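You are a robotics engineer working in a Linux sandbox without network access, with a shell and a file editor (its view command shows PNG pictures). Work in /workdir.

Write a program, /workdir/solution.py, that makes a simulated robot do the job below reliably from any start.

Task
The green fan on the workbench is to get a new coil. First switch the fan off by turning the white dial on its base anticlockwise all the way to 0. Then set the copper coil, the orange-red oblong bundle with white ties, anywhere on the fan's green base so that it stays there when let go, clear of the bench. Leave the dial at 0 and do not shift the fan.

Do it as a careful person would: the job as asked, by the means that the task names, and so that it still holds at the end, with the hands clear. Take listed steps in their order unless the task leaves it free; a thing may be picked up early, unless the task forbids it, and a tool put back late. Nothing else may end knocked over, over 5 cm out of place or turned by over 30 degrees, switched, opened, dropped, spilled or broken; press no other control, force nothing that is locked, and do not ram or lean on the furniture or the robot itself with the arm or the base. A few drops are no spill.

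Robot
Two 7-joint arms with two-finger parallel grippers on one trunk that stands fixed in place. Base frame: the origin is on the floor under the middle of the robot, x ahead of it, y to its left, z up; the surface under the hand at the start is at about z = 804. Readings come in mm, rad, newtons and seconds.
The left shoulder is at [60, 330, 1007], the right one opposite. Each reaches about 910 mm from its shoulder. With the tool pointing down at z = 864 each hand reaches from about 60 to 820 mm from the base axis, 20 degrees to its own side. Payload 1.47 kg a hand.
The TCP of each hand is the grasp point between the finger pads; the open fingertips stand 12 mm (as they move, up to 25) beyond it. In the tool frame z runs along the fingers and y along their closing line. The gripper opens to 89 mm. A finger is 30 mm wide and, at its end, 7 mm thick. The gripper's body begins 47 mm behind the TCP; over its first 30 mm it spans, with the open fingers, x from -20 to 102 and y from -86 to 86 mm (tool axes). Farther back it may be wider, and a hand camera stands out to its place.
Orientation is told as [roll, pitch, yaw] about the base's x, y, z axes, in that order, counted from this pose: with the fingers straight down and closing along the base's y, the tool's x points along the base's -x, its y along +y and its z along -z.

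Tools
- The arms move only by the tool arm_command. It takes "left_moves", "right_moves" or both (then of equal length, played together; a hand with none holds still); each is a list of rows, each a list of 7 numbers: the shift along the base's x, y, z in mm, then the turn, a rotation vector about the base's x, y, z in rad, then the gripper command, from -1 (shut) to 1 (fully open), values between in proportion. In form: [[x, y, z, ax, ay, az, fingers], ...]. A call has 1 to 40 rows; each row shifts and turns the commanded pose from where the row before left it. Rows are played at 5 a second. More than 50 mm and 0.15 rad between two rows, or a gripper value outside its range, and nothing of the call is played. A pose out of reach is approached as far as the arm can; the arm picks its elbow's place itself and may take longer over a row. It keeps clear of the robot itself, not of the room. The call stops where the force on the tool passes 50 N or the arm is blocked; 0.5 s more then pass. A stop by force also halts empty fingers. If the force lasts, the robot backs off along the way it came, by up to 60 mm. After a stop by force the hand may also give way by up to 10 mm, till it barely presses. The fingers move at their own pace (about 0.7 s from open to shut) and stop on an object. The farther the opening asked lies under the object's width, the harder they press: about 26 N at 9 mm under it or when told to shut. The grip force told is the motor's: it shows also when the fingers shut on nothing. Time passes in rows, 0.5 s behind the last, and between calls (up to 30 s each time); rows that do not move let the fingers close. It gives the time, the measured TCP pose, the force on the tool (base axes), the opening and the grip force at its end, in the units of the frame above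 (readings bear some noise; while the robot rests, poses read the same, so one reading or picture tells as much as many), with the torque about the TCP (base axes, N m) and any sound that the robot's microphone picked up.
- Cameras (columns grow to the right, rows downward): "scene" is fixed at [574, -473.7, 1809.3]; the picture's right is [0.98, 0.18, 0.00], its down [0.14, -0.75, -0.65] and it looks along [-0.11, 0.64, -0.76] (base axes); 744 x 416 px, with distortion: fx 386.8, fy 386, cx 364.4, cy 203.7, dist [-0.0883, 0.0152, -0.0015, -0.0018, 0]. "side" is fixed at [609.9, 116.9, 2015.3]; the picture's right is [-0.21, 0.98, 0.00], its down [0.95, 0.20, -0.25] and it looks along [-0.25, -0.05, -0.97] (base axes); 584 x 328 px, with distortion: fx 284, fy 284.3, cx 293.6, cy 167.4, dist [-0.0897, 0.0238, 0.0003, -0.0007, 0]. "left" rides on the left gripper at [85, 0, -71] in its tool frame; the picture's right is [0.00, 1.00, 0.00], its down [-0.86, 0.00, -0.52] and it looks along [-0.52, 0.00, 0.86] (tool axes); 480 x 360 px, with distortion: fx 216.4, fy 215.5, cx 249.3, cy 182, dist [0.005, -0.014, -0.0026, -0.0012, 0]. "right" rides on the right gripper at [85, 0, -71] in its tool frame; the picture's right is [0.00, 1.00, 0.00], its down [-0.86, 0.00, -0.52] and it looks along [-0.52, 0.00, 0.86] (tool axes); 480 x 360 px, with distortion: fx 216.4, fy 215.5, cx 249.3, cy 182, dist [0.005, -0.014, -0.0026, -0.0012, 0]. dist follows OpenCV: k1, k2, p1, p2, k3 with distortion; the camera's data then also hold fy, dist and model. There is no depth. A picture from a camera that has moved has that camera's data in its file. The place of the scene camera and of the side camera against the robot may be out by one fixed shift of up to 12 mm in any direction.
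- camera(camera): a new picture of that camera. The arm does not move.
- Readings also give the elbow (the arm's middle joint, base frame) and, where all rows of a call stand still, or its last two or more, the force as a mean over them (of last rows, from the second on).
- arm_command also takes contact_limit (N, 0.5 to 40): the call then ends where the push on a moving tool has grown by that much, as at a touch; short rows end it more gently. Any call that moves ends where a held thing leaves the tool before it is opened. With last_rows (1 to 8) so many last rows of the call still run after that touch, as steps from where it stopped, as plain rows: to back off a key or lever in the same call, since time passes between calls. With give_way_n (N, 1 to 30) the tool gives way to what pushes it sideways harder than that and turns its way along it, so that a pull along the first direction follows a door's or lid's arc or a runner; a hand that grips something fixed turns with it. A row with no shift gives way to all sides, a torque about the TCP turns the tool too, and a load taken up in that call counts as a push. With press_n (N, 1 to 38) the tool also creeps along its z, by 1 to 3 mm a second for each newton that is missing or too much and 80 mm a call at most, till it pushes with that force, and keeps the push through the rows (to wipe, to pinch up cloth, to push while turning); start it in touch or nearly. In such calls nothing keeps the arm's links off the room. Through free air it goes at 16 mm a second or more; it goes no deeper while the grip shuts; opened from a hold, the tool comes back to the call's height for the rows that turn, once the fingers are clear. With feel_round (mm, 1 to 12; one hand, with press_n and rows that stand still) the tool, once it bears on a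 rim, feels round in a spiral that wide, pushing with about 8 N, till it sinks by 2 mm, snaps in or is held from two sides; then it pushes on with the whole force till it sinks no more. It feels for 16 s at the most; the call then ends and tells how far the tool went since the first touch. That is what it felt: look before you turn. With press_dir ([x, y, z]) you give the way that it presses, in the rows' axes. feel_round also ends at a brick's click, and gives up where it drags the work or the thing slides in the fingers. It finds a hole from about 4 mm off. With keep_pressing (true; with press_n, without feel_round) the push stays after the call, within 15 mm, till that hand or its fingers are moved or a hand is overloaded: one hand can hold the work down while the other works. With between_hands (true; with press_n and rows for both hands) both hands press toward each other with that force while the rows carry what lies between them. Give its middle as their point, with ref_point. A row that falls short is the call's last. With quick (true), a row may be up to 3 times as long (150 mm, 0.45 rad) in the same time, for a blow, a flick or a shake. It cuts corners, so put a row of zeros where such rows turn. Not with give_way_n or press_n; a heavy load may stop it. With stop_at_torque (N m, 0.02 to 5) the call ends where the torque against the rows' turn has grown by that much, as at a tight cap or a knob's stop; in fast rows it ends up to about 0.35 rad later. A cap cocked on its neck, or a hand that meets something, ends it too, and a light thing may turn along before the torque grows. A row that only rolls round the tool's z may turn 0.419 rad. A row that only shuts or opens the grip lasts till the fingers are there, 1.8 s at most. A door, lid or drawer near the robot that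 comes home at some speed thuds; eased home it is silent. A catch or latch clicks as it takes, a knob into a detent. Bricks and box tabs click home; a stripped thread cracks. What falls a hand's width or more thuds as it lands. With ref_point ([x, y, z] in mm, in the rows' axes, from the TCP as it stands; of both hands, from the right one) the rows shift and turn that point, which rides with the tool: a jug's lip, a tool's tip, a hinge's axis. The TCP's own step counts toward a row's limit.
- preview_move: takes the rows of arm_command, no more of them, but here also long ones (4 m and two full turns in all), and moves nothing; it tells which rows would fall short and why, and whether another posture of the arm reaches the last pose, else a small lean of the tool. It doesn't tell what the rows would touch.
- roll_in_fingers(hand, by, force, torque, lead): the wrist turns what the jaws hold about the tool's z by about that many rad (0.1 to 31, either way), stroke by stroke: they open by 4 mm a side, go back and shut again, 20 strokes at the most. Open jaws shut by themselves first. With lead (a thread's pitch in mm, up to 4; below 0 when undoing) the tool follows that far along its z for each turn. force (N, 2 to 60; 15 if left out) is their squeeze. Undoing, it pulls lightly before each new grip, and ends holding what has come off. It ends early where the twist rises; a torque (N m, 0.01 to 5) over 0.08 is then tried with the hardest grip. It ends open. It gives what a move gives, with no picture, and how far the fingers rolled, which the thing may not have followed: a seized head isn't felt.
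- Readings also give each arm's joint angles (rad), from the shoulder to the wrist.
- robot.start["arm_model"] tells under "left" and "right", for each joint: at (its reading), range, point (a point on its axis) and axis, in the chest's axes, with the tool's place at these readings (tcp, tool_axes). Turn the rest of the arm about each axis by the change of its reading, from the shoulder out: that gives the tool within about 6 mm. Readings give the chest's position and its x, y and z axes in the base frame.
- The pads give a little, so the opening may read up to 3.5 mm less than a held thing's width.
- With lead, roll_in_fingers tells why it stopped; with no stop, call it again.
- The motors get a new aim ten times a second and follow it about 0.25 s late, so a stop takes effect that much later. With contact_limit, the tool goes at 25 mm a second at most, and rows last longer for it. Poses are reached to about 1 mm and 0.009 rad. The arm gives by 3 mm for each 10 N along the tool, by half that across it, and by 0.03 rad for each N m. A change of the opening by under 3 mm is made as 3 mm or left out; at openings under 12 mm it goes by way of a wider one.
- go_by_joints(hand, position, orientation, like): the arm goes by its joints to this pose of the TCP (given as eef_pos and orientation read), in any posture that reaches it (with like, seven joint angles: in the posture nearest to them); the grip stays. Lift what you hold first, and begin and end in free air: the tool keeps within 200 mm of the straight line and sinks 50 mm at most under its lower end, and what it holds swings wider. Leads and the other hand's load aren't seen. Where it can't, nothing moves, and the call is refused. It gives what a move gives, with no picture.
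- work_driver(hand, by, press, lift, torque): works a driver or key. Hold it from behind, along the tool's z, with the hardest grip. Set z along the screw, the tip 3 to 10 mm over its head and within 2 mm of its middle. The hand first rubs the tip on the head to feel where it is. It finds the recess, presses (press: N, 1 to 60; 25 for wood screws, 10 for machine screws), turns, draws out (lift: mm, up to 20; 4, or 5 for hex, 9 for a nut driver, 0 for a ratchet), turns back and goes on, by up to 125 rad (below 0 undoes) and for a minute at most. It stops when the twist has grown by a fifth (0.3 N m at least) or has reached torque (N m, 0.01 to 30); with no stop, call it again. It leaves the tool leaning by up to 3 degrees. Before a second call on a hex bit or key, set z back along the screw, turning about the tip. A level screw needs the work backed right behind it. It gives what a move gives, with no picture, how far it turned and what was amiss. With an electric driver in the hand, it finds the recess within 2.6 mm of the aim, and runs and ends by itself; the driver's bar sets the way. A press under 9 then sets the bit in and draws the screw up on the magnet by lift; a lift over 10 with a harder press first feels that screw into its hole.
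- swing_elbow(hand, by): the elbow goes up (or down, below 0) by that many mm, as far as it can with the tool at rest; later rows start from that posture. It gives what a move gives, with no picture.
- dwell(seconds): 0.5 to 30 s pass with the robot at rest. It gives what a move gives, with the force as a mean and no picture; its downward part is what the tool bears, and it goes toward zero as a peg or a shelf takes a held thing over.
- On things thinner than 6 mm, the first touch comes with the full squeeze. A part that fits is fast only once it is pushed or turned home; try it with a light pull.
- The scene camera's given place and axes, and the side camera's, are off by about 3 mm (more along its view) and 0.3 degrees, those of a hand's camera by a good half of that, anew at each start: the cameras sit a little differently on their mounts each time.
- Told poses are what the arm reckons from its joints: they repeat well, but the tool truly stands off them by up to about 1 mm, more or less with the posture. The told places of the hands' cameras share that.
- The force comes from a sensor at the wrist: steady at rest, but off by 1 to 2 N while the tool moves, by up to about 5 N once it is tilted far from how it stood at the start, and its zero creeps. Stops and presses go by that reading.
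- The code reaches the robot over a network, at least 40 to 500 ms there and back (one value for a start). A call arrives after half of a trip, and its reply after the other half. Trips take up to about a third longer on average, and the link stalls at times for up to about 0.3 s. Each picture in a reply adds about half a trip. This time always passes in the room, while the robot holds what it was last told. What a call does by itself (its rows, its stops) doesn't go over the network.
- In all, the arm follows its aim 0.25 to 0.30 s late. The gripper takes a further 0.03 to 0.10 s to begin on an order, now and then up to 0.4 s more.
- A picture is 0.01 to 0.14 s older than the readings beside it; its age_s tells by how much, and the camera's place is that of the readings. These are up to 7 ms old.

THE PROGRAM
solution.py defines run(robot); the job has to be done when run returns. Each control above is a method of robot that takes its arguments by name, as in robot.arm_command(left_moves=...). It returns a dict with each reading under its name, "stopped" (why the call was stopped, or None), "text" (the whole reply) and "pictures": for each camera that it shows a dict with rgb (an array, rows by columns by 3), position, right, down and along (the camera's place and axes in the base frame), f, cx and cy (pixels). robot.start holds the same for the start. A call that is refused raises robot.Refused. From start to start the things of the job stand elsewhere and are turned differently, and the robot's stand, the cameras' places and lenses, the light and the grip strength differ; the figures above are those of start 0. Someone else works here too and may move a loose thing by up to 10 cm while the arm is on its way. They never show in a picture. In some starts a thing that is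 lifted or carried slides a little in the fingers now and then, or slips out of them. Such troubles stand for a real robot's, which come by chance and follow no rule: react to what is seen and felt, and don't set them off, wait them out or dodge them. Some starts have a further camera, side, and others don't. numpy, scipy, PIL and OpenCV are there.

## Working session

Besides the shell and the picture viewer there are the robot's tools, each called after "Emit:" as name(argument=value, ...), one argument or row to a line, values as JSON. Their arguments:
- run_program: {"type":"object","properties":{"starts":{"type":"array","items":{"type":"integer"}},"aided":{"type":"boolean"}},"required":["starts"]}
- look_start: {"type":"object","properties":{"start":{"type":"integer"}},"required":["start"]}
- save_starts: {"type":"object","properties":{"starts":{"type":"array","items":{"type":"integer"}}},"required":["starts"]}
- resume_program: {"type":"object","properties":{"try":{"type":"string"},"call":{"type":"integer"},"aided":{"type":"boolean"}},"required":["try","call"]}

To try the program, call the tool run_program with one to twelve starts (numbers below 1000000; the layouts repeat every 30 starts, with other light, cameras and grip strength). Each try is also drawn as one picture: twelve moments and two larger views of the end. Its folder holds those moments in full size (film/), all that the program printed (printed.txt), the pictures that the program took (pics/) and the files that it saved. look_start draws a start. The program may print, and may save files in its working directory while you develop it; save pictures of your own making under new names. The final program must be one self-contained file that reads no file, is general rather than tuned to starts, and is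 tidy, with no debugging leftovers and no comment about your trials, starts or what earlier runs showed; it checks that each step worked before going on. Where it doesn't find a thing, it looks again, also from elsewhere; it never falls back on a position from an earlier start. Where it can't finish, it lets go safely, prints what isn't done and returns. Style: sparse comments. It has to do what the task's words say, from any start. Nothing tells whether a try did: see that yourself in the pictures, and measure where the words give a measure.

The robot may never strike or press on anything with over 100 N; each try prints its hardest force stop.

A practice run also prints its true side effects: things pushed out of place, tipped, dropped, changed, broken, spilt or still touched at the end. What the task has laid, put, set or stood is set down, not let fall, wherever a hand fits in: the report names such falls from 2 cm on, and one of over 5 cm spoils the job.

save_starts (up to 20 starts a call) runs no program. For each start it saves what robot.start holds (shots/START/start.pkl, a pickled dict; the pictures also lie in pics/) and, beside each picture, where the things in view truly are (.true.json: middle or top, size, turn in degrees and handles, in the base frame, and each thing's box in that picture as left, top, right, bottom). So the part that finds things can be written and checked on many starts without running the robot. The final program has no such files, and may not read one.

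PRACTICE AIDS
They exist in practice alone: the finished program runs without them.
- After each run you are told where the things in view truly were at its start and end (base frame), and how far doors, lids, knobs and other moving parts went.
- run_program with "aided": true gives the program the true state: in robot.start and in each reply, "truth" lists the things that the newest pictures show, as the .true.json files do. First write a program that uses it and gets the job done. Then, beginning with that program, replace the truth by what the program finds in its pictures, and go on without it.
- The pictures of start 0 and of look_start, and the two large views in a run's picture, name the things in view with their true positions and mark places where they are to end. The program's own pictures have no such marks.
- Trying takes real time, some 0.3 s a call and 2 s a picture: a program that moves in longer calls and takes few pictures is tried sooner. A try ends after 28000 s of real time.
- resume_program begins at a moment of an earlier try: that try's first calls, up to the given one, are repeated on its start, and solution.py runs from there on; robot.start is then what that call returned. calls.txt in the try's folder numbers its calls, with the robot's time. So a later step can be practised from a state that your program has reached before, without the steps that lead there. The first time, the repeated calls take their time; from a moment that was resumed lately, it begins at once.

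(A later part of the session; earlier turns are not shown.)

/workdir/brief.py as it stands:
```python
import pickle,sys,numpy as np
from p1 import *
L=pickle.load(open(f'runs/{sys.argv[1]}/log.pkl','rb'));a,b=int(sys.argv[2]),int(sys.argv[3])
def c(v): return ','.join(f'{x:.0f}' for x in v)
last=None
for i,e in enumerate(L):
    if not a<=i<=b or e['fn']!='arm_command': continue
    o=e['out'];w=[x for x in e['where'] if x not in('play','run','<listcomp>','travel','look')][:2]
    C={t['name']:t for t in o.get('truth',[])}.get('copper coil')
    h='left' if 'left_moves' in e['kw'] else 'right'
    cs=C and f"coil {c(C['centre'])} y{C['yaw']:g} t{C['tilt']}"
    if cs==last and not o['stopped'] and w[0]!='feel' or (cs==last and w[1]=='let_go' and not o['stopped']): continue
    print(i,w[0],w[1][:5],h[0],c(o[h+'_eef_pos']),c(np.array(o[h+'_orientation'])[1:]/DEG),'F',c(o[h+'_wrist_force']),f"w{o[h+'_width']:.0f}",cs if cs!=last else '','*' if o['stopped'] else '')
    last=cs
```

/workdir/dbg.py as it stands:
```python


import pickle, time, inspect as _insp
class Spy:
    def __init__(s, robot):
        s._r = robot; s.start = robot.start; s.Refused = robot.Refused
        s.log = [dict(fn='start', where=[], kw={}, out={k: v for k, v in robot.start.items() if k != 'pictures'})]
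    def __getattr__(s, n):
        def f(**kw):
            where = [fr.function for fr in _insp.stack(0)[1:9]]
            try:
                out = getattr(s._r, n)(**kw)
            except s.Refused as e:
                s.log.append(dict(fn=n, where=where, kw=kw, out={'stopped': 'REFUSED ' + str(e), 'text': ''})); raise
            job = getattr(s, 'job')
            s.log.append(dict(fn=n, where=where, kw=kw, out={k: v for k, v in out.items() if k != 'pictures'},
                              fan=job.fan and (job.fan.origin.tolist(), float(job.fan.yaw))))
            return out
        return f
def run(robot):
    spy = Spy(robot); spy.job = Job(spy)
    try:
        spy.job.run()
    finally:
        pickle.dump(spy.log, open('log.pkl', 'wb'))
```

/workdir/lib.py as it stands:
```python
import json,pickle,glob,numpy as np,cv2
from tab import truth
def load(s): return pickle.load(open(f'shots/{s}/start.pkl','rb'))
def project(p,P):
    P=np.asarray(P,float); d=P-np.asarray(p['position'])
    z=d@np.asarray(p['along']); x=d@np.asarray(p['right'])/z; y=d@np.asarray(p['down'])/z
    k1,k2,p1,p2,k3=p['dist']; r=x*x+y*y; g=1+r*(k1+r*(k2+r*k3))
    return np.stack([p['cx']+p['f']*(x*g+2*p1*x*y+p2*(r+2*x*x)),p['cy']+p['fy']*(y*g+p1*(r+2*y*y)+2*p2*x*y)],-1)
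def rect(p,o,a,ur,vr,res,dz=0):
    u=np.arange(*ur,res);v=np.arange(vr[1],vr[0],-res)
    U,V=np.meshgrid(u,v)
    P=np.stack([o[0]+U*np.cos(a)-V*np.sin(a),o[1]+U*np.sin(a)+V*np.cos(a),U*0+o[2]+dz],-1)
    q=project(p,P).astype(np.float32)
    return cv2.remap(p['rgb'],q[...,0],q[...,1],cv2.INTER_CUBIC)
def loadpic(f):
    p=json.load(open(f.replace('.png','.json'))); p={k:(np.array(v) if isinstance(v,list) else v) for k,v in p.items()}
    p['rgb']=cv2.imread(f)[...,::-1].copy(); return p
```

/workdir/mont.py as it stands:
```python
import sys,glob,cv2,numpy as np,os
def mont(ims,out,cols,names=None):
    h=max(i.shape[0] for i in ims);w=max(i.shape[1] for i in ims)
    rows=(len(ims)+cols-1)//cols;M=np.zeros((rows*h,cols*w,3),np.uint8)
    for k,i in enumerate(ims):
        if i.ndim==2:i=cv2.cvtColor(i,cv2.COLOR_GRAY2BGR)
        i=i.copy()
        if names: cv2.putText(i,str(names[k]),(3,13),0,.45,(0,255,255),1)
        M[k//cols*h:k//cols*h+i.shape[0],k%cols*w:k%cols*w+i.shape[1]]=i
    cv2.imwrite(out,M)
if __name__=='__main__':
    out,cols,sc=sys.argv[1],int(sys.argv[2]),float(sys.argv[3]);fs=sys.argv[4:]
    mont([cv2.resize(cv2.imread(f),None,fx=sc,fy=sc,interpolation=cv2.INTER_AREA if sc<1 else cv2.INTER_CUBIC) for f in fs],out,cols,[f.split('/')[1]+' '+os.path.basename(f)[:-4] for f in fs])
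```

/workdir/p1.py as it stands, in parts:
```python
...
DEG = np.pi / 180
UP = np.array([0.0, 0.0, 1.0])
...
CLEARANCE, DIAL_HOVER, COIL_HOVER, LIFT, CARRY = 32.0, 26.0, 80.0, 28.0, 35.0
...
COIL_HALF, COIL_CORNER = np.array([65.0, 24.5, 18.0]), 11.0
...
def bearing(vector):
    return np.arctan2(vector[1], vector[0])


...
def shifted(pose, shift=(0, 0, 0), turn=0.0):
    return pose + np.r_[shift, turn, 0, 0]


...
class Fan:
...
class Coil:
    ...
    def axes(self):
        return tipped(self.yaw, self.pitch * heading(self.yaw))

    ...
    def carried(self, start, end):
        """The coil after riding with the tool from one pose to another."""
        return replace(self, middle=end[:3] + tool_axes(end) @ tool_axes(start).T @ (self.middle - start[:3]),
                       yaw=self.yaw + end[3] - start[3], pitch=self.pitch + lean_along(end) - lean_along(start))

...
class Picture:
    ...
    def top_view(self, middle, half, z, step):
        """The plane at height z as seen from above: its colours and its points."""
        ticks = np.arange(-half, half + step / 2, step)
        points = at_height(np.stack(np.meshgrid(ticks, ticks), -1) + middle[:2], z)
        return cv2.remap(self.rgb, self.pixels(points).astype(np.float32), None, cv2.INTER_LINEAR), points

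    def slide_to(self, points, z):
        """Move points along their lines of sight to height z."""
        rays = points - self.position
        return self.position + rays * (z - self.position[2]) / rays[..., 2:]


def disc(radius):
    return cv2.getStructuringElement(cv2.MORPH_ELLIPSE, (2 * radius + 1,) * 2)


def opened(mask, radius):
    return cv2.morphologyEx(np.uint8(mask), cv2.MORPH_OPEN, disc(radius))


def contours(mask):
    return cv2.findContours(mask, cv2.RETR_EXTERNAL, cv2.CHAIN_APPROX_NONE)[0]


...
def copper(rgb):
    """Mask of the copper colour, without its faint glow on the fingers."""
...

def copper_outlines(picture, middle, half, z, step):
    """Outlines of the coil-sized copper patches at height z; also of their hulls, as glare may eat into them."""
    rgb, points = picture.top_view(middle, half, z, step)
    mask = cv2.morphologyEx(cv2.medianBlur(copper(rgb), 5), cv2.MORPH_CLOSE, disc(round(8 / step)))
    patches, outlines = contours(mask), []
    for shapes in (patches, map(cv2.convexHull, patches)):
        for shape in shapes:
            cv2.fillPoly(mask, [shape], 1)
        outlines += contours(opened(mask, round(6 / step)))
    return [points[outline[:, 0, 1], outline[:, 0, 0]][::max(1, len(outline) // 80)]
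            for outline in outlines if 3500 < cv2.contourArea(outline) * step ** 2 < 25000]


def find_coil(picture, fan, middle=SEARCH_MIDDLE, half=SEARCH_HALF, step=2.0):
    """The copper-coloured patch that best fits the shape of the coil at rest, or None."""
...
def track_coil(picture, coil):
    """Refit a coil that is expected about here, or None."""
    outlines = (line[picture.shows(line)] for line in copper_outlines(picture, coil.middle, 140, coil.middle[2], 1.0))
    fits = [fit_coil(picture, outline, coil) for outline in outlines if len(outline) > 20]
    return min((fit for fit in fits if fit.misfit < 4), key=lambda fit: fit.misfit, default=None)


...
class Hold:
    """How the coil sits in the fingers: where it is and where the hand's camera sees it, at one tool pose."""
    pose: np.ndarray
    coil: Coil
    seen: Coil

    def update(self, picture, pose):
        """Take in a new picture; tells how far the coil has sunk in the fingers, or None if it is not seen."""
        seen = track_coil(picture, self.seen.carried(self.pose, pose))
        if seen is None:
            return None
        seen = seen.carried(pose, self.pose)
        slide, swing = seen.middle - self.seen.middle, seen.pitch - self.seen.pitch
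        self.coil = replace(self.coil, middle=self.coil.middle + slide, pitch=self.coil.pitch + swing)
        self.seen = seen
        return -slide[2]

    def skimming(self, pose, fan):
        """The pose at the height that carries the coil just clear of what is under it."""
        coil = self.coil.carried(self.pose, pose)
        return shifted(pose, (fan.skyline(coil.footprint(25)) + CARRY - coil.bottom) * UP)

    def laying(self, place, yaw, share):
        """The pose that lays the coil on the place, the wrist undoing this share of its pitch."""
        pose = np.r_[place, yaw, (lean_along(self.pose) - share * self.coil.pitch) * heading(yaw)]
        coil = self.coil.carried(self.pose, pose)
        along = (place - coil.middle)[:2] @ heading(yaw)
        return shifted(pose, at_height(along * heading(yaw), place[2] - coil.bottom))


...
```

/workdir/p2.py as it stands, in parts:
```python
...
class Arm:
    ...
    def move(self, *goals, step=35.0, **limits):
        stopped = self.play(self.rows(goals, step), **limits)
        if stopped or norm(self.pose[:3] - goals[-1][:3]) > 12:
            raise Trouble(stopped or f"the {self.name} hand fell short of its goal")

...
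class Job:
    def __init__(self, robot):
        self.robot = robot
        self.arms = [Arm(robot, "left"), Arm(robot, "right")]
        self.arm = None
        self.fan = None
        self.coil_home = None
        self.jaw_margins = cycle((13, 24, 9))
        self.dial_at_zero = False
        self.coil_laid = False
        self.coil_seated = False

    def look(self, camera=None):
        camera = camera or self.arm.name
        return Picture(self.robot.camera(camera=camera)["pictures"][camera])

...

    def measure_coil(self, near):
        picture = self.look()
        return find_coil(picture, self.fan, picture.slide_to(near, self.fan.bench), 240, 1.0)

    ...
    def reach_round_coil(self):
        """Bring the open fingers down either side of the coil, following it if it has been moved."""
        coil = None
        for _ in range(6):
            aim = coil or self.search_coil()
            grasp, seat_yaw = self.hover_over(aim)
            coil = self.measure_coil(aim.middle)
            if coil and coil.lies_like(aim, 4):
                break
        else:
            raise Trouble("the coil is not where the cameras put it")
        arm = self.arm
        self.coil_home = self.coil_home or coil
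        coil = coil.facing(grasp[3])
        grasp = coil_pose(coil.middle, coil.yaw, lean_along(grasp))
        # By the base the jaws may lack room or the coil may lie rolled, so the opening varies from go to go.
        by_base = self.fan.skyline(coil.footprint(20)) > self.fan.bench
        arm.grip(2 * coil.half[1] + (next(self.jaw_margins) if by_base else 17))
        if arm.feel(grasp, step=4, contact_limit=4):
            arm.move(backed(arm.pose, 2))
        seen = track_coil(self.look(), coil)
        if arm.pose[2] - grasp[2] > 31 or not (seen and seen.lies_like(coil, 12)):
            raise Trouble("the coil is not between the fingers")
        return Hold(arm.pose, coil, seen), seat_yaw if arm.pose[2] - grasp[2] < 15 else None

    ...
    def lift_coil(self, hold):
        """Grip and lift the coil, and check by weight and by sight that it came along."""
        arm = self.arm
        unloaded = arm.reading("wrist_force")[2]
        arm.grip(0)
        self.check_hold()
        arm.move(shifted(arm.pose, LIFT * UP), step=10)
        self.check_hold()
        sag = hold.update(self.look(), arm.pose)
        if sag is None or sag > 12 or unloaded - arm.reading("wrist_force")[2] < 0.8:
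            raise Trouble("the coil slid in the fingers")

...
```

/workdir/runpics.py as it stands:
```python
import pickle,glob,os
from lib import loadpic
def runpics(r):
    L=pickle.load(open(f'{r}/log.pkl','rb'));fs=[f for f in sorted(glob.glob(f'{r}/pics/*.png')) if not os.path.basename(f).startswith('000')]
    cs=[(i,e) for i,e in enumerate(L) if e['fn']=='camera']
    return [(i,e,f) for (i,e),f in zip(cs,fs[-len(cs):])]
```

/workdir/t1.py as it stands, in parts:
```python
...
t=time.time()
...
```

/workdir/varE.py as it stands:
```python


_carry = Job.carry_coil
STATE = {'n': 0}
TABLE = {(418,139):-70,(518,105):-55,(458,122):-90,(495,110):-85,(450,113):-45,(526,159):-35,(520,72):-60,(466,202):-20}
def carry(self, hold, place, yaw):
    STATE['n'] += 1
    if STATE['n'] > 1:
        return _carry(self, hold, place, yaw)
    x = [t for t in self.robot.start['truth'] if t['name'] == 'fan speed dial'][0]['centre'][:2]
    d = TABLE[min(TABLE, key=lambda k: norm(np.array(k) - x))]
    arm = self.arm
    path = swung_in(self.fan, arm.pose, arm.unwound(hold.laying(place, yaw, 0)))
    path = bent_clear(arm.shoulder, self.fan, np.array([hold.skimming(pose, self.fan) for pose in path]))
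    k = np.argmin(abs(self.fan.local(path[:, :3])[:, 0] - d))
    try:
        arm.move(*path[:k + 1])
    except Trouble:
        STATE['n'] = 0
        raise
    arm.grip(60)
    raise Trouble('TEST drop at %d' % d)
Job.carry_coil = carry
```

Emit:
run_program(
  starts=[23,3,8,0,12,5,20,18],
  aided=true,
)

```text
start 23: the program ran to its end; ended at 607 s after 330 calls; force stops 0; side effects: none; picture: runs/022_start23/film.png
truly, at the start (base frame, mm): fan speed dial middle [418.0, 139.0, 876.0], turned to 80.0 degrees (shut 0.0, open 120.0); copper coil middle [364.0, -141.0, 827.0], turned 167.0 degrees; floor fan middle [482.0, 167.0, 1009.0], turned 89.0 degrees; fan rotor middle [582.0, 155.0, 1344.0], turned to 45308.4 degrees (shut 0.0, open 360.0); fan head middle [629.0, 210.0, 1312.0], turned to -0.2 degrees (shut 0.0, open -24.0)
truly, at the end (base frame, mm): fan speed dial middle [418.0, 139.0, 876.0], turned to 0.0 degrees (shut 0.0, open 120.0); copper coil middle [330.0, -26.0, 833.0], turned 13.0 degrees; floor fan middle [482.0, 167.0, 1009.0], turned 89.0 degrees; fan rotor middle [582.0, 155.0, 1344.0], turned to 294606.5 degrees (shut 0.0, open 360.0); fan head middle [629.0, 210.0, 1312.0], turned to -0.2 degrees (shut 0.0, open -24.0)
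truly, parts that move: fan speed dial turns from 0 (shut) to 120 (open) degrees: 80 at the start, -0 to 80 on the way, 0 at the end; fan rotor turns from 0 (shut) to 360 (open) degrees: 45308.4 at the start, 45308.4 to 294606 on the way, 294606 at the end; fan head turns from 0 (shut) to -24 (open) degrees: -0.2 at the start, -0.2 to -0.2 on the way, -0.2 at the end; left bench drawer slides from 0 (shut) to 320 (open) mm: 0 at the start, 0 to 0 on the way, 0 at the end; middle bench drawer slides from 0 (shut) to 320 (open) mm: 0 at the start, 0 to 0 on the way, 0 at the end
Setback: stopped in row 8 (left hand): the held thing left the tool; the commanded pose is now the measured one
Setback: TEST drop at -70
Setback: the coil slid in the fingers
Setback: the coil slid in the fingers
Setback: the coil slid in the fingers
Setback: the coil slid in the fingers
Setback: the coil slid in the fingers
Setback: the coil slid in the fingers
Setback: the coil slid in the fingers
Setback: the coil slid in the fingers
Setback: the coil slid in the fingers
Setback: the coil slid in the fingers
The dial is at 0.
Not done: the coil is not on the base.

start 3: the program ran to its end; ended at 130 s after 77 calls; force stops 0; side effects: none; picture: runs/022_start3/film.png
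truly, at the start (base frame, mm): fan speed dial middle [518.0, 105.0, 869.0], turned to 80.0 degrees (shut 0.0, open 120.0); copper coil middle [450.0, -133.0, 820.0], turned -29.0 degrees; floor fan middle [580.0, 137.0, 1002.0], turned 93.0 degrees; fan rotor middle [681.0, 133.0, 1338.0], turned to 45308.4 degrees (shut 0.0, open 360.0)
truly, at the end (base frame, mm): fan speed dial middle [518.0, 105.0, 869.0], turned to 0.0 degrees (shut 0.0, open 120.0); copper coil middle [577.0, 139.0, 878.0], turned -129.0 degrees; floor fan middle [580.0, 137.0, 1002.0], turned 93.0 degrees
truly, parts that move: fan speed dial turns from 0 (shut) to 120 (open) degrees: 80 at the start, 0 to 80 on the way, 0 at the end; fan rotor turns from 0 (shut) to 360 (open) degrees: 45308.4 at the start, 45308.4 to 276351 on the way, 276351 at the end; left bench drawer slides from 0 (shut) to 320 (open) mm: 0 at the start, 0 to 0 on the way, 0 at the end; fan head turns from 0 (shut) to -24 (open) degrees: -0.2 at the start, -0.2 to -0.2 on the way, -0.2 at the end
Setback: TEST drop at -55
The dial is at 0.
The coil lies on the fan's base.

start 8: the program ran to its end; ended at 123 s after 81 calls; force stops 0; side effects: none; picture: runs/022_start8/film.png
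truly, at the start (base frame, mm): fan speed dial middle [458.0, 122.0, 869.0], turned to 80.0 degrees (shut 0.0, open 120.0); copper coil middle [284.0, -109.0, 820.0], turned -137.0 degrees; floor fan middle [519.0, 156.0, 1002.0], turned 94.0 degrees; fan rotor middle [620.0, 154.0, 1337.0], turned to 45489.0 degrees (shut 0.0, open 360.0); fan head middle [661.0, 212.0, 1305.0], turned to -0.2 degrees (shut 0.0, open -24.0)
truly, at the end (base frame, mm): fan speed dial middle [458.0, 122.0, 869.0], turned to 0.0 degrees (shut 0.0, open 120.0); copper coil middle [516.0, 158.0, 884.0], turned -147.0 degrees; floor fan middle [519.0, 156.0, 1002.0], turned 94.0 degrees; fan rotor middle [620.0, 154.0, 1337.0], turned to 263217.3 degrees (shut 0.0, open 360.0); fan head middle [661.0, 212.0, 1305.0], turned to -0.2 degrees (shut 0.0, open -24.0)
truly, parts that move: fan speed dial turns from 0 (shut) to 120 (open) degrees: 80 at the start, 0 to 80 on the way, 0 at the end; fan rotor turns from 0 (shut) to 360 (open) degrees: 45489 at the start, 45489 to 263217 on the way, 263217 at the end; fan head turns from 0 (shut) to -24 (open) degrees: -0.2 at the start, -0.2 to -0.2 on the way, -0.2 at the end; left bench drawer slides from 0 (shut) to 320 (open) mm: 0 at the start, 0 to 0 on the way, 0 at the end; middle bench drawer slides from 0 (shut) to 320 (open) mm: 0 at the start, 0 to 0 on the way, 0 at the end
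Setback: TEST drop at -90
The dial is at 0.
The coil lies on the fan's base.

start 0: the program ran to its end; ended at 163 s after 77 calls; force stops 0; side effects: none; picture: runs/022_start0/film.png
truly, at the start (base frame, mm): fan speed dial middle [495.0, 110.0, 870.0], turned to 80.0 degrees (shut 0.0, open 120.0); copper coil middle [455.0, -141.0, 822.0], turned -69.0 degrees; floor fan middle [543.0, 160.0, 1003.0], turned 111.0 degrees; fan rotor middle [641.0, 188.0, 1339.0], turned to 44766.7 degrees (shut 0.0, open 360.0); fan head middle [663.0, 256.0, 1307.0], turned to -0.2 degrees (shut 0.0, open -24.0)
truly, at the end (base frame, mm): fan speed dial middle [495.0, 110.0, 870.0], turned to 0.0 degrees (shut 0.0, open 120.0); copper coil middle [541.0, 161.0, 880.0], turned 69.0 degrees; floor fan middle [543.0, 160.0, 1003.0], turned 111.0 degrees; fan rotor middle [641.0, 188.0, 1339.0], turned to 311624.2 degrees (shut 0.0, open 360.0); fan head middle [663.0, 256.0, 1307.0], turned to -0.2 degrees (shut 0.0, open -24.0)
truly, parts that move: fan speed dial turns from 0 (shut) to 120 (open) degrees: 80 at the start, 0 to 80 on the way, 0 at the end; fan rotor turns from 0 (shut) to 360 (open) degrees: 44766.7 at the start, 44766.7 to 311624 on the way, 311624 at the end; fan head turns from 0 (shut) to -24 (open) degrees: -0.2 at the start, -0.2 to -0.2 on the way, -0.2 at the end; left bench drawer slides from 0 (shut) to 320 (open) mm: 0 at the start, 0 to 0 on the way, 0 at the end
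Setback: TEST drop at -85
The dial is at 0.
The coil lies on the fan's base.

start 12: the program ran to its end; ended at 170 s after 105 calls; force stops 0; side effects: none; picture: runs/022_start12/film.png
truly, at the start (base frame, mm): fan speed dial middle [450.0, 113.0, 865.0], turned to 80.0 degrees (shut 0.0, open 120.0); copper coil middle [423.0, -186.0, 816.0], turned -49.0 degrees; floor fan middle [497.0, 164.0, 998.0], turned 112.0 degrees; fan rotor middle [594.0, 193.0, 1333.0], turned to 45549.1 degrees (shut 0.0, open 360.0); fan head middle [614.0, 262.0, 1301.0], turned to -0.2 degrees (shut 0.0, open -24.0)
truly, at the end (base frame, mm): fan speed dial middle [450.0, 113.0, 865.0], turned to 0.0 degrees (shut 0.0, open 120.0); copper coil middle [493.0, 164.0, 874.0], turned -109.0 degrees; floor fan middle [497.0, 164.0, 998.0], turned 112.0 degrees; fan head middle [614.0, 262.0, 1301.0], turned to -0.2 degrees (shut 0.0, open -24.0); fan rotor middle [594.0, 193.0, 1333.0], turned to 260835.9 degrees (shut 0.0, open 360.0)
truly, parts that move: fan speed dial turns from 0 (shut) to 120 (open) degrees: 80 at the start, 0 to 80 on the way, 0 at the end; fan rotor turns from 0 (shut) to 360 (open) degrees: 45549.1 at the start, 45549.1 to 260836 on the way, 260836 at the end; fan head turns from 0 (shut) to -24 (open) degrees: -0.2 at the start, -0.2 to -0.2 on the way, -0.2 at the end; left bench drawer slides from 0 (shut) to 320 (open) mm: 0 at the start, 0 to 0 on the way, 0 at the end; middle bench drawer slides from 0 (shut) to 320 (open) mm: 0 at the start, 0 to 0 on the way, 0 at the end
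Setback: TEST drop at -45
Setback: stopped in row 3 (left hand): the held thing left the tool; the commanded pose is now the measured one
The dial is at 0.
The coil lies on the fan's base.

start 5: the program ran to its end; ended at 515 s after 345 calls; force stops 0; side effects: none; picture: runs/022_start5/film.png
truly, at the start (base frame, mm): fan speed dial middle [526.0, 159.0, 857.0], turned to 80.0 degrees (shut 0.0, open 120.0); copper coil middle [470.0, -137.0, 808.0], turned 166.0 degrees; floor fan middle [586.0, 195.0, 990.0], turned 96.0 degrees; fan rotor middle [687.0, 196.0, 1326.0], turned to 44646.3 degrees (shut 0.0, open 360.0)
truly, at the end (base frame, mm): fan speed dial middle [526.0, 159.0, 857.0], turned to 0.0 degrees (shut 0.0, open 120.0); copper coil middle [502.0, -1.0, 814.0], turned -5.0 degrees; floor fan middle [586.0, 195.0, 990.0], turned 96.0 degrees; fan rotor middle [687.0, 196.0, 1326.0], turned to 259248.3 degrees (shut 0.0, open 360.0)
truly, parts that move: fan speed dial turns from 0 (shut) to 120 (open) degrees: 80 at the start, -0 to 80 on the way, 0 at the end; fan rotor turns from 0 (shut) to 360 (open) degrees: 44646.3 at the start, 44646.3 to 259248 on the way, 259248 at the end; left bench drawer slides from 0 (shut) to 320 (open) mm: 0 at the start, 0 to 0 on the way, 0 at the end; fan head turns from 0 (shut) to -24 (open) degrees: -0.2 at the start, -0.2 to -0.2 on the way, -0.2 at the end
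Setback: TEST drop at -35
Setback: the coil slid in the fingers
Setback: the coil slid in the fingers
Setback: the coil slid in the fingers
Setback: the coil slid in the fingers
Setback: the coil slid in the fingers
Setback: the coil slid in the fingers
Setback: the coil slid in the fingers
Setback: the coil slid in the fingers
Setback: the coil slid in the fingers
Setback: the coil slid in the fingers
Setback: the coil slid in the fingers
The dial is at 0.
Not done: the coil is not on the base.

start 20: the program ran to its end; ended at 169 s after 107 calls; force stops 0; side effects: none; picture: runs/022_start20/film.png
truly, at the start (base frame, mm): fan speed dial middle [520.0, 72.0, 874.0], turned to 80.0 degrees (shut 0.0, open 120.0); copper coil middle [486.0, -205.0, 825.0], turned -172.0 degrees; floor fan middle [587.0, 90.0, 1007.0], turned 80.0 degrees; fan rotor middle [685.0, 64.0, 1343.0], turned to 45188.0 degrees (shut 0.0, open 360.0); fan head middle [739.0, 112.0, 1310.0], turned to -0.2 degrees (shut 0.0, open -24.0)
truly, at the end (base frame, mm): fan speed dial middle [520.0, 72.0, 874.0], turned to 0.0 degrees (shut 0.0, open 120.0); copper coil middle [584.0, 95.0, 883.0], turned -142.0 degrees; floor fan middle [587.0, 90.0, 1007.0], turned 80.0 degrees
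truly, parts that move: fan speed dial turns from 0 (shut) to 120 (open) degrees: 80 at the start, 0 to 80 on the way, 0 at the end; fan rotor turns from 0 (shut) to 360 (open) degrees: 45188 at the start, 45188 to 275052 on the way, 275052 at the end; fan head turns from 0 (shut) to -24 (open) degrees: -0.2 at the start, -0.2 to -0.2 on the way, -0.2 at the end; left bench drawer slides from 0 (shut) to 320 (open) mm: 0 at the start, 0 to 0 on the way, 0 at the end
Setback: TEST drop at -60
Setback: stopped in row 1 (left hand): the held thing left the tool; the commanded pose is now the measured one
The dial is at 0.
The coil lies on the fan's base.

start 18: the program ran to its end; ended at 131 s after 81 calls; force stops 0; side effects: none; picture: runs/022_start18/film.png
truly, at the start (base frame, mm): fan speed dial middle [466.0, 202.0, 860.0], turned to 80.0 degrees (shut 0.0, open 120.0); copper coil middle [445.0, -113.0, 811.0], turned -180.0 degrees; floor fan middle [517.0, 250.0, 993.0], turned 109.0 degrees; fan rotor middle [615.0, 274.0, 1328.0], turned to 45428.8 degrees (shut 0.0, open 360.0); fan head middle [640.0, 341.0, 1296.0], turned to -0.2 degrees (shut 0.0, open -24.0)
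truly, at the end (base frame, mm): fan speed dial middle [466.0, 202.0, 860.0], turned to 0.0 degrees (shut 0.0, open 120.0); copper coil middle [514.0, 252.0, 869.0], turned -113.0 degrees; floor fan middle [517.0, 250.0, 993.0], turned 109.0 degrees; fan rotor middle [615.0, 274.0, 1328.0], turned to 270529.5 degrees (shut 0.0, open 360.0); fan head middle [640.0, 341.0, 1296.0], turned to -0.2 degrees (shut 0.0, open -24.0)
truly, parts that move: fan speed dial turns from 0 (shut) to 120 (open) degrees: 80 at the start, -0 to 80 on the way, 0 at the end; fan rotor turns from 0 (shut) to 360 (open) degrees: 45428.8 at the start, 45428.8 to 270530 on the way, 270530 at the end; fan head turns from 0 (shut) to -24 (open) degrees: -0.2 at the start, -0.2 to -0.2 on the way, -0.2 at the end; left bench drawer slides from 0 (shut) to 320 (open) mm: 0 at the start, 0 to 0 on the way, 0 at the end
Setback: TEST drop at -20
The dial is at 0.
The coil lies on the fan's base.
```

```bash
cd /workdir && python brief.py 022_start5 40 100 | cut -c1-120; python brief.py 022_start23 85 110 | cut -c1-120; cat > t9.py <<'EOF'
from p1 import *
from runpics import *
from mont import mont
import sys
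np.set_printoptions(suppress=True,precision=1,linewidth=170)
ims=[];lab=[]
for r,a,b in (('runs/022_start5',50,75),('runs/022_start23',75,105)):
  for i,e,f in runpics(r):
    if a<i<b and e['kw']['camera']=='left' and 'search' not in e['where'] and 'inspect' not in e['where']:
        fan=Fan(np.array(e['fan'][0]),e['fan'][1]);p=Picture(loadpic(f))
        C={t['name']:t for t in e['out']['truth']}['copper coil']
        if e['where'][1]=='measure_coil': c=c0=find_coil(p,fan,p.slide_to(np.array(C['centre'],float),fan.bench),240,1.)
        else: c=track_coil(p,replace(c0,middle=np.array(C['centre'],float)))
        print(i,e['where'][1],C['centre'],C['tilt'],c and (c.middle,round(c.yaw/DEG),round(c.pitch/DEG),float(c.half[2]),round(float(c.misfit),1)))
        ims.append(cv2.imread(f));lab.append(i)
mont(ims,'v/a.png',4,lab)
EOF
python t9.py
```

```text
40 move lift_ l 474,-133,849 30,76 F 0,0,-2 w48 coil 472,-137,836 y166 t0 
42 move carry l 519,119,940 26,127 F 0,-0,-2 w48 coil 521,117,926 y-143 t4 
43 grip carry l 520,120,940 26,127 F 0,-0,1 w60 coil 493,-28,814 y89 t90 
63 feel reach l 489,-23,828 30,179 F 0,-0,0 w52  
65 grip lift_ l 489,-23,828 30,179 F -1,0,1 w36 coil 494,-23,815 y121 t90 
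66 move lift_ l 489,-23,856 30,179 F 0,-0,-3 w36 coil 494,-23,842 y149 t90 
68 feel let_g l 490,-24,829 30,179 F 0,0,-2 w36 coil 495,-24,815 y152 t90 *
69 grip let_g l 489,-23,828 30,179 F 1,-0,0 w48 coil 495,-24,814 y-31 t90 
89 feel reach l 491,-22,828 30,179 F 0,-0,0 w53  
91 grip lift_ l 490,-21,828 30,179 F 0,-0,0 w36 coil 495,-21,815 y89 t90 
92 move lift_ l 490,-21,855 30,179 F 0,-0,-3 w36 coil 494,-21,842 y117 t90 
94 feel let_g l 491,-22,828 30,179 F 0,-0,-2 w36 coil 495,-22,815 y126 t90 *
95 grip let_g l 490,-21,828 30,179 F 0,-0,0 w48 coil 495,-22,814 y53 t90 
86 move hover l 283,-22,917 30,169 F 0,0,0 w88 coil 327,-31,833 y-139 t90 
89 feel reach l 323,-28,847 30,169 F 0,0,-0 w52  
91 grip lift_ l 323,-28,847 30,169 F -1,1,0 w36 coil 328,-29,833 y89 t90 
92 move lift_ l 322,-28,875 30,169 F -0,0,-3 w36 coil 327,-29,856 y-8 t90 
94 feel let_g l 323,-28,854 30,169 F 0,0,-3 w36 coil 327,-29,835 y-10 t90 *
95 grip let_g l 323,-28,854 30,169 F 0,0,0 w48 coil 328,-29,833 y82 t90 
58 measure_coil [493.0, -28.0, 814.0] 90 (array([496.1, -25.3, 815.1]), 178, 0, 24.5, 0.8)
61 measure_coil [493.0, -28.0, 814.0] 90 (array([496.1, -25.3, 815.1]), 179, 0, 24.5, 0.7)
64 reach_round_coil [493.0, -28.0, 814.0] 90 (array([485.5, -19.4, 877.9]), 175, -28, 24.5, 2.4)
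67 lift_coil [494.0, -23.0, 842.0] 90 (array([492.8, -21.7, 846.2]), 179, 0, 24.5, 0.3)
84 measure_coil [327.0, -31.0, 833.0] 90 (array([329.6, -31.1, 834. ]), 169, 0, 24.5, 0.7)
87 measure_coil [327.0, -31.0, 833.0] 90 (array([329.8, -30.9, 834. ]), 169, 0, 24.5, 0.7)
90 reach_round_coil [327.0, -31.0, 833.0] 90 (array([329.3, -26.9, 864.3]), 165, -32, 24.5, 1.6)
93 lift_coil [327.0, -29.0, 856.0] 90 (array([325.8, -28.3, 862.6]), 169, -3, 24.5, 0.3)
```

View /workdir/v/a.png

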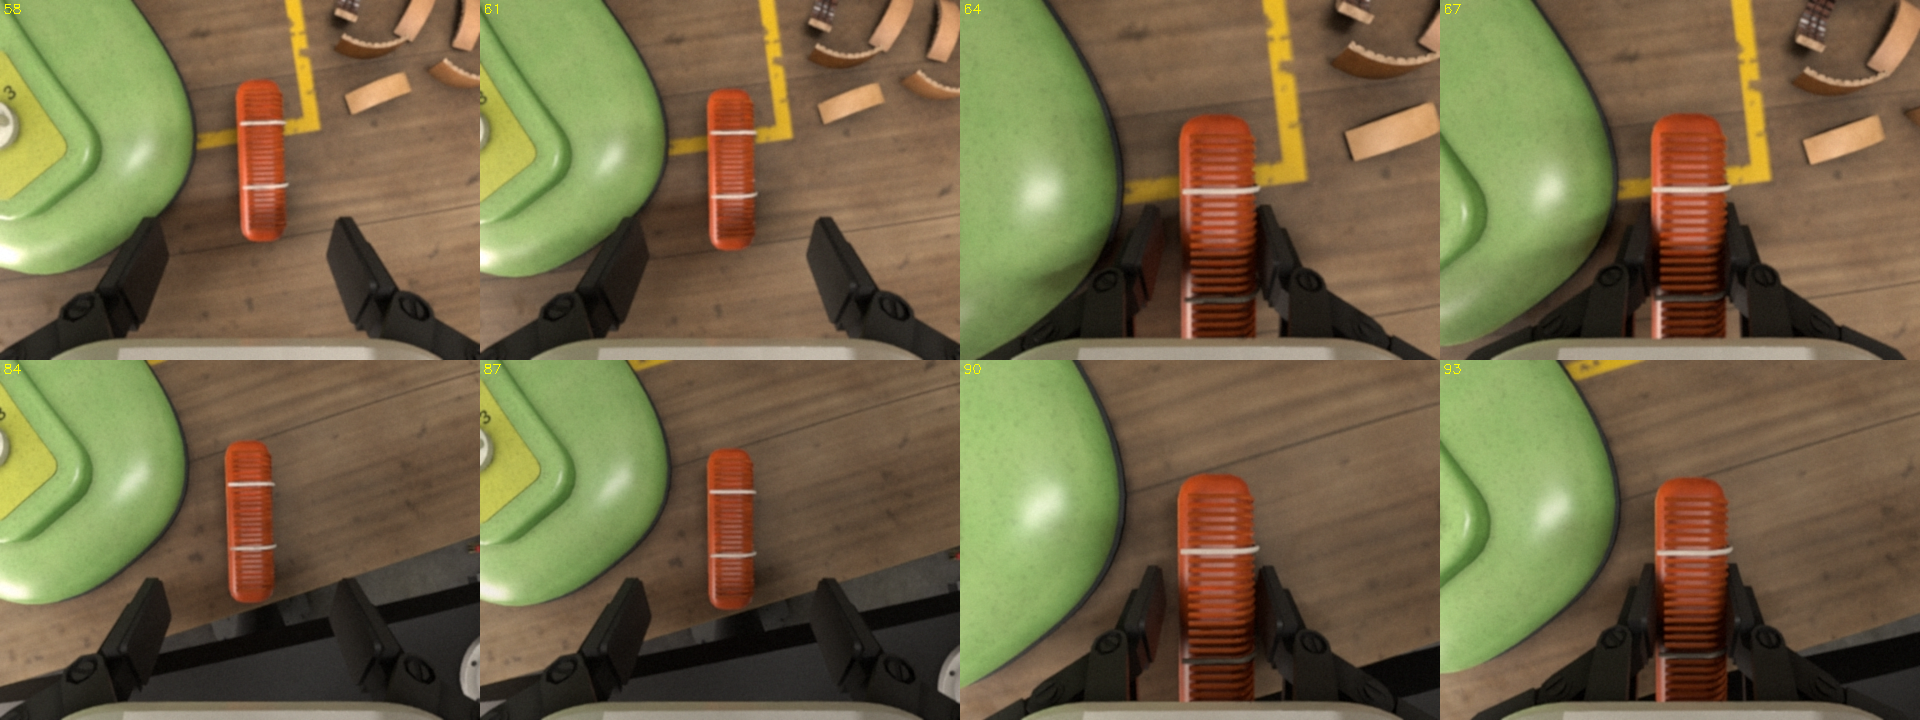

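```bash
cd /workdir && cat > t10.py <<'EOF'
from p1 import *
from runpics import *
from mont import mont
ims=[];lab=[]
for r,k in (('runs/022_start5',64),('runs/022_start23',90)):
    i,e,f=next(x for x in runpics(r) if x[0]==k);p=Picture(loadpic(f))
    C=np.array({t['name']:t for t in e['out']['truth']}['copper coil']['centre'],float)
    rgb,pts=p.top_view(C,140,C[2],1.);im=np.uint8(rgb[...,::-1]*255).copy();m=cv2.medianBlur(copper(rgb),5)
    for o in copper_outlines(p,C,140,C[2],1.):
        for q in o: im[int(q[1]-C[1]+140),int(q[0]-C[0]+140)]=(255,255,0)
    ims+=[cv2.resize(x,None,fx=1.6,fy=1.6) for x in (im,np.dstack([m*255]*3))];lab+=[k,k]
mont(ims,'v/a.png',4,lab)
EOF
python t10.py
```

```text
(no output)
```

View /workdir/v/a.png

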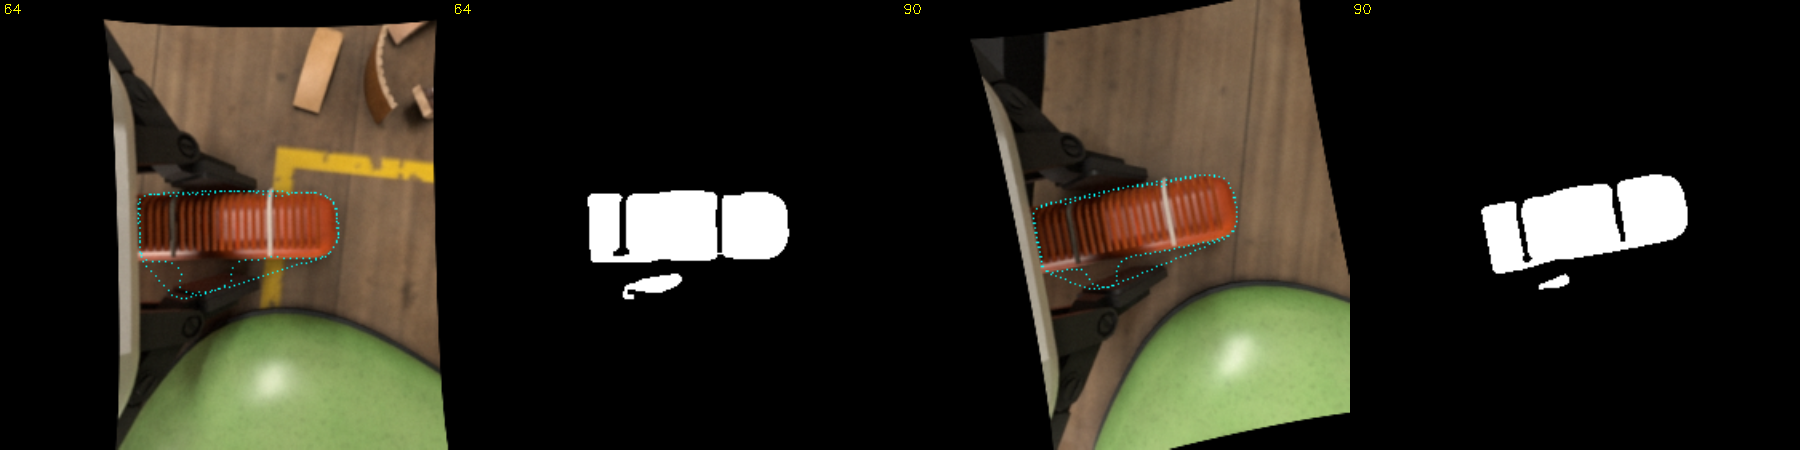

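```bash
cd /workdir && cp p1.py p1_v22.py && cp p2.py p2_v22.py && python - <<'EOF'
s=open('p1.py').read()
a=s.index('def copper_outlines');b=s.index('    return [points[outline[:, 0, 1]')
s=s[:a]+'''def copper_outlines(picture, middle, half, z, step):
    """Outlines of the coil-sized copper patches at height z, with ties and glare bridged to several degrees."""
    rgb, points = picture.top_view(middle, half, z, step)
    patchy, outlines = cv2.medianBlur(copper(rgb), 5), []
    for bridge, convex in ((3, False), (8, False), (8, True)):
        mask = cv2.morphologyEx(patchy, cv2.MORPH_CLOSE, disc(round(bridge / step)))
        for patch in contours(mask):
            cv2.fillPoly(mask, [cv2.convexHull(patch) if convex else patch], 1)
        outlines += contours(opened(mask, round(6 / step)))
'''+s[b:]
a=s.index('    seen: Coil\n');b=s.index('    def skimming')
s=s[:a]+'''    seen: Coil = None

    def update(self, picture, pose):
        """Take in a new picture; tells how far the coil has sunk in the fingers since the last one."""
        seen = track_coil(picture, self.coil.carried(self.pose, pose))
        if seen is None:
            return 0.0
        seen = seen.carried(pose, self.pose)
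        before, self.seen = self.seen or seen, seen
        slide, swing = seen.middle - before.middle, seen.pitch - before.pitch
        self.coil = replace(self.coil, middle=self.coil.middle + slide, pitch=self.coil.pitch + swing)
        return -slide[2]

'''+s[b:]
open('p1.py','w').write(s)
s=open('p2.py').read()
s=s.replace("Hold(arm.pose, coil, seen)","Hold(arm.pose, coil)")
a='''        arm.move(shifted(arm.pose, LIFT * UP), step=10)
'''
s=s.replace(a,"        hold.update(self.look(), arm.pose)\n"+a)
s=s.replace("if sag is None or sag > 12","if sag > 12")
open('p2.py','w').write(s)
EOF
cat > t11.py <<'EOF'
import sys,importlib
from p1 import *
from runpics import *
from multiprocessing import Pool
np.set_printoptions(suppress=True,precision=1,linewidth=170)
M=importlib.import_module(sys.argv[1])
def one(r):
    out=[]
    for i,e,f in runpics(r):
        w=e['where'][1]
        if 'truth' not in e['out'] or w not in('reach_round_coil','lift_coil','carry_coil','measure_coil'): continue
        C={t['name']:t for t in e['out']['truth']}.get('copper coil')
        if not C or 3<C['tilt']<88: continue
        p=Picture(loadpic(f));c0=np.array(C['centre'],float)
        g=M.Coil(c0,bearing(p.axes[0])-np.pi/2,COIL_HALF[[0,2,1]] if C['tilt']>80 else COIL_HALF)
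        if w=='measure_coil':
            w+=e['where'][2][:4]
            fan=M.Fan(np.array(e['fan'][0]),e['fan'][1]);c=M.find_coil(p,fan,p.slide_to(c0,fan.bench),240,1.)
        else: c=M.track_coil(p,g)
        out.append((w,r[5:],i,np.r_[(c.middle-c0)@g.axes,c.pitch/DEG,c.misfit] if c else np.full(5,np.nan)))
    return out
R=sum(Pool().map(one,sorted(glob.glob('runs/01[0125689]*')+glob.glob('runs/02*'))),[])
for w in sorted({x[0] for x in R}):
    S=[x for x in R if x[0]==w];E=np.array([x[3] for x in S])
    print(w,len(E),'nan',np.isnan(E[:,0]).sum(),'mean',np.nanmean(E,0),'sd',np.nanstd(E,0),'max',np.nanmax(abs(E),0))
    print('    ',[(x[1],x[2],x[3].round().tolist()) for x in S if not abs(x[3][:3]).max()<13][:5])
EOF
python t11.py p1_v22 | grep -v "^   "; python t11.py p1; python t1.py | tail -8 | cut -c1-200
```

```text
carry_coil 79 nan 0 mean [ 0.7 -1.5  1.8 -3.3  0.5] sd [2.4 1.9 5.6 2.1 0.1] max [10.6  5.1 27.5  7.6  0.7]
lift_coil 141 nan 0 mean [ 0.7 -1.1  4.1 -2.7  0.5] sd [1.7 1.6 4.4 2.5 0.2] max [10.7  4.6 29.5 19.4  2.2]
measure_coilinsp 80 nan 0 mean [ 6.9 -0.1 -3.6  1.6  0.8] sd [2.5 2.1 0.8 1.4 0.2] max [13.4  4.5  5.2  5.3  1.2]
measure_coilreac 260 nan 0 mean [-0.9 -1.6 -0.2  0.1  0.6] sd [1.6 1.9 1.9 0.8 0.2] max [ 7.4 11.5 13.1  5.2  2.7]
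reach_round_coil 144 nan 0 mean [ 0.5 -1.7  8.3 -6.4  0.6] sd [ 2.2  2.2 12.1  9.2  0.4] max [10.6  8.4 64.8 37.6  2.4]
carry_coil 79 nan 0 mean [ 0.7 -1.5  1.8 -3.3  0.5] sd [2.4 1.9 5.6 2.1 0.1] max [10.6  5.1 27.5  7.6  0.7]
     [('022_start0', 68, [11.0, -1.0, 27.0, -3.0, 0.0]), ('022_start3', 66, [10.0, 1.0, 25.0, -0.0, 0.0]), ('022_start3', 68, [10.0, 0.0, 24.0, -3.0, 0.0])]
lift_coil 141 nan 0 mean [ 0.7 -1.1  4.1 -2.7  0.5] sd [1.7 1.6 4.4 2.5 0.2] max [10.7  4.6 29.5 19.4  2.2]
     [('022_start0', 66, [11.0, -0.0, 30.0, -5.0, 0.0]), ('022_start3', 64, [11.0, 2.0, 25.0, 2.0, 1.0]), ('022_start5', 252, [3.0, -3.0, 17.0, -10.0, 1.0])]
measure_coilinsp 80 nan 0 mean [ 6.9 -0.1 -3.6  1.6  0.8] sd [2.5 2.1 0.8 1.4 0.2] max [13.4  4.5  5.2  5.3  1.2]
     [('012_start16', 51, [13.0, 0.0, -4.0, 3.0, 1.0])]
measure_coilreac 260 nan 0 mean [-0.9 -1.6 -0.2  0.1  0.6] sd [1.6 1.9 1.9 0.8 0.2] max [ 7.4 11.5 13.1  5.2  2.7]
     [('021_start16', 111, [-1.0, 0.0, -13.0, 0.0, 1.0]), ('021_start16', 114, [-1.0, -1.0, -13.0, 1.0, 1.0])]
reach_round_coil 144 nan 0 mean [ 0.4 -1.2  4.1 -2.8  0.5] sd [1.9 1.7 6.3 2.9 0.2] max [10.6  5.1 58.2 23.7  1.2]
     [('022_start0', 63, [11.0, -1.0, 33.0, -7.0, 0.0]), ('022_start3', 61, [10.0, 1.0, 58.0, 7.0, 1.0]), ('022_start5', 331, [3.0, -3.0, 19.0, -13.0, 1.0])]
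right 100 [-0.8 -2.1  0.3 -0.2  0.9 18. ] [2.  2.2 0.5 1.8 0.2 0. ] [ 6.4  9.   1.   5.6  1.8 18. ]
left 99 [-2.1 -1.2  0.3 -0.   1.  18. ] [2.5 2.9 0.5 3.  0.2 0. ] [ 9.2  9.1  1.   9.3  1.8 18. ]
side 100 [-0.7 -0.9  0.3  0.1  1.3 18. ] [5.6 5.6 0.5 1.2 0.5 0. ] [14.7 12.6  1.   4.1  5.2 18. ]
left none 1 [22.] [0.] [22]
('scene', True) 100 [ 49.   76.5  99.3 100. ]
('right', True) 100 [ 27.8  59.2  99.8 100. ]
('left', True) 100 [ 26.5  62.8 100.  100. ]
('side', True) 100 [ 44.6  53.4  96.7 100. ]
```

```bash
cd /workdir && python brief.py 022_start0 44 66 | cut -c1-110 | tail -3; python brief.py 022_start3 42 64 | cut -c1-110 | tail -2; sed -i "s/if C\['tilt'\]>80 else/if 80<C['tilt']<100 else/" t11.py; python t11.py p1 | grep -A1 -E "^(carry|lift|reach)"; sed -i "s/(('runs\/022_start5',64),('runs\/022_start23',90))/(('runs\/022_start5',252),('runs\/022_start5',331))/" t10.py; python t10.py
```

```text
62 feel reach l 430,-79,835 30,162 F -0,0,0 w66  
64 grip lift_ l 430,-79,835 30,162 F -0,1,1 w48 coil 437,-81,822 y73 t180 
65 move lift_ l 430,-78,863 30,162 F -0,0,-2 w48 coil 437,-80,849 y73 t180 
62 grip lift_ l 375,-27,834 30,113 F -1,1,0 w48 coil 378,-33,821 y-157 t180 
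63 move lift_ l 374,-26,862 30,113 F 0,0,-3 w48 coil 377,-33,848 y-157 t180 
carry_coil 79 nan 0 mean [ 0.4 -1.5  1.  -3.4  0.5] sd [1.4 2.  3.1 2.1 0.1] max [3.9 5.1 7.7 7.6 0.7]
     []
lift_coil 141 nan 0 mean [ 0.6 -1.1  3.8 -2.7  0.5] sd [1.3 1.6 3.5 2.5 0.2] max [ 4.   4.6 17.5 19.4  2.2]
     [('022_start5', 252, [3.0, -3.0, 17.0, -10.0, 1.0])]
--
reach_round_coil 144 nan 0 mean [ 0.3 -1.2  3.6 -2.9  0.5] sd [1.5 1.7 3.6 2.8 0.2] max [ 5.3  5.1 19.3 23.7  1.2]
     [('022_start5', 331, [3.0, -3.0, 19.0, -13.0, 1.0])]
```

View /workdir/v/a.png

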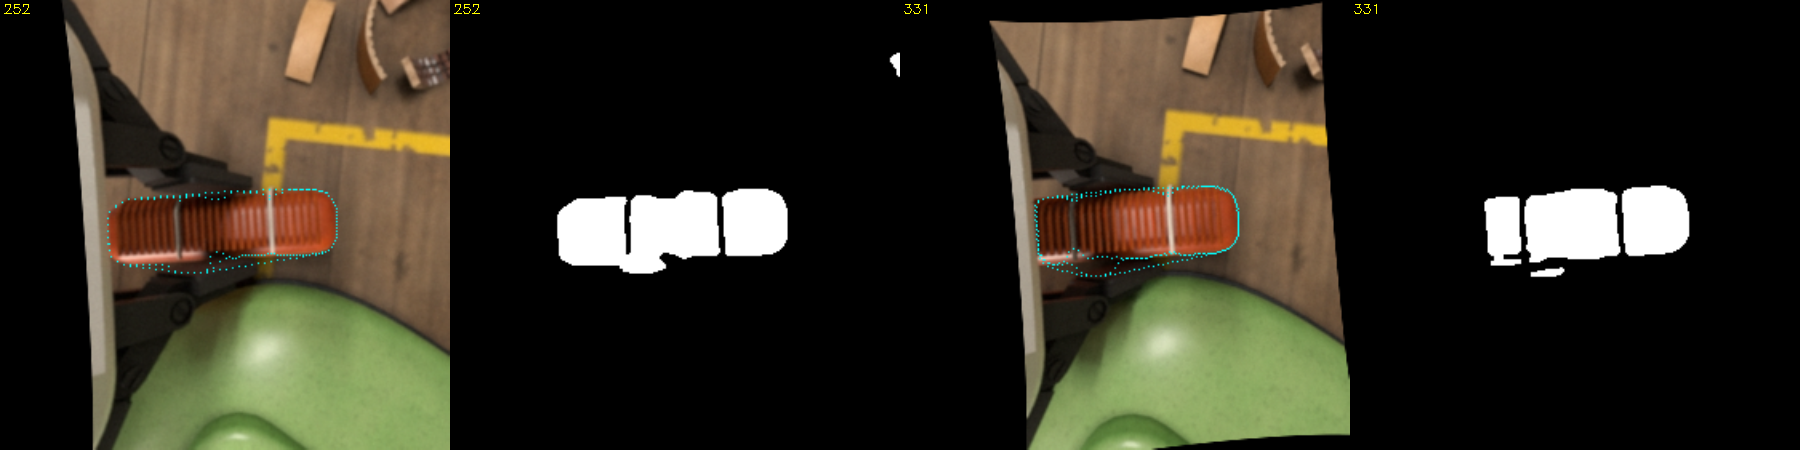

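```bash
cd /workdir && python - <<'EOF'
s=open('p2.py').read()
s=s.replace("        self.jaw_margins = cycle((13, 24, 9))\n","        self.jaw_margins = cycle((13, 24, 9))\n        self.sag_limits = cycle((12, 14, 18, 26))\n")
s=s.replace("if sag > 12 or","if sag > next(self.sag_limits) or")
open('p2.py','w').write(s)
EOF
sed -i 's/^TABLE = .*/TABLE = {(418,139):-70,(526,159):-35,(480,161):-75,(530,121):-100,(621,32):-120,(659,28):-80,(542,41):15,(704,59):-55}/' varE.py && cat p1.py p2.py varE.py dbg.py > solution.py; grep -n -A13 "def lift_coil" p2.py
```

```text
277:    def lift_coil(self, hold):
278-        """Grip and lift the coil, and check by weight and by sight that it came along."""
279-        arm = self.arm
280-        unloaded = arm.reading("wrist_force")[2]
281-        arm.grip(0)
282-        self.check_hold()
283-        hold.update(self.look(), arm.pose)
284-        arm.move(shifted(arm.pose, LIFT * UP), step=10)
285-        self.check_hold()
286-        sag = hold.update(self.look(), arm.pose)
287-        if sag > next(self.sag_limits) or unloaded - arm.reading("wrist_force")[2] < 0.8:
288-            raise Trouble("the coil slid in the fingers")
289-
290-    def carry_coil(self, hold, place, yaw):
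```

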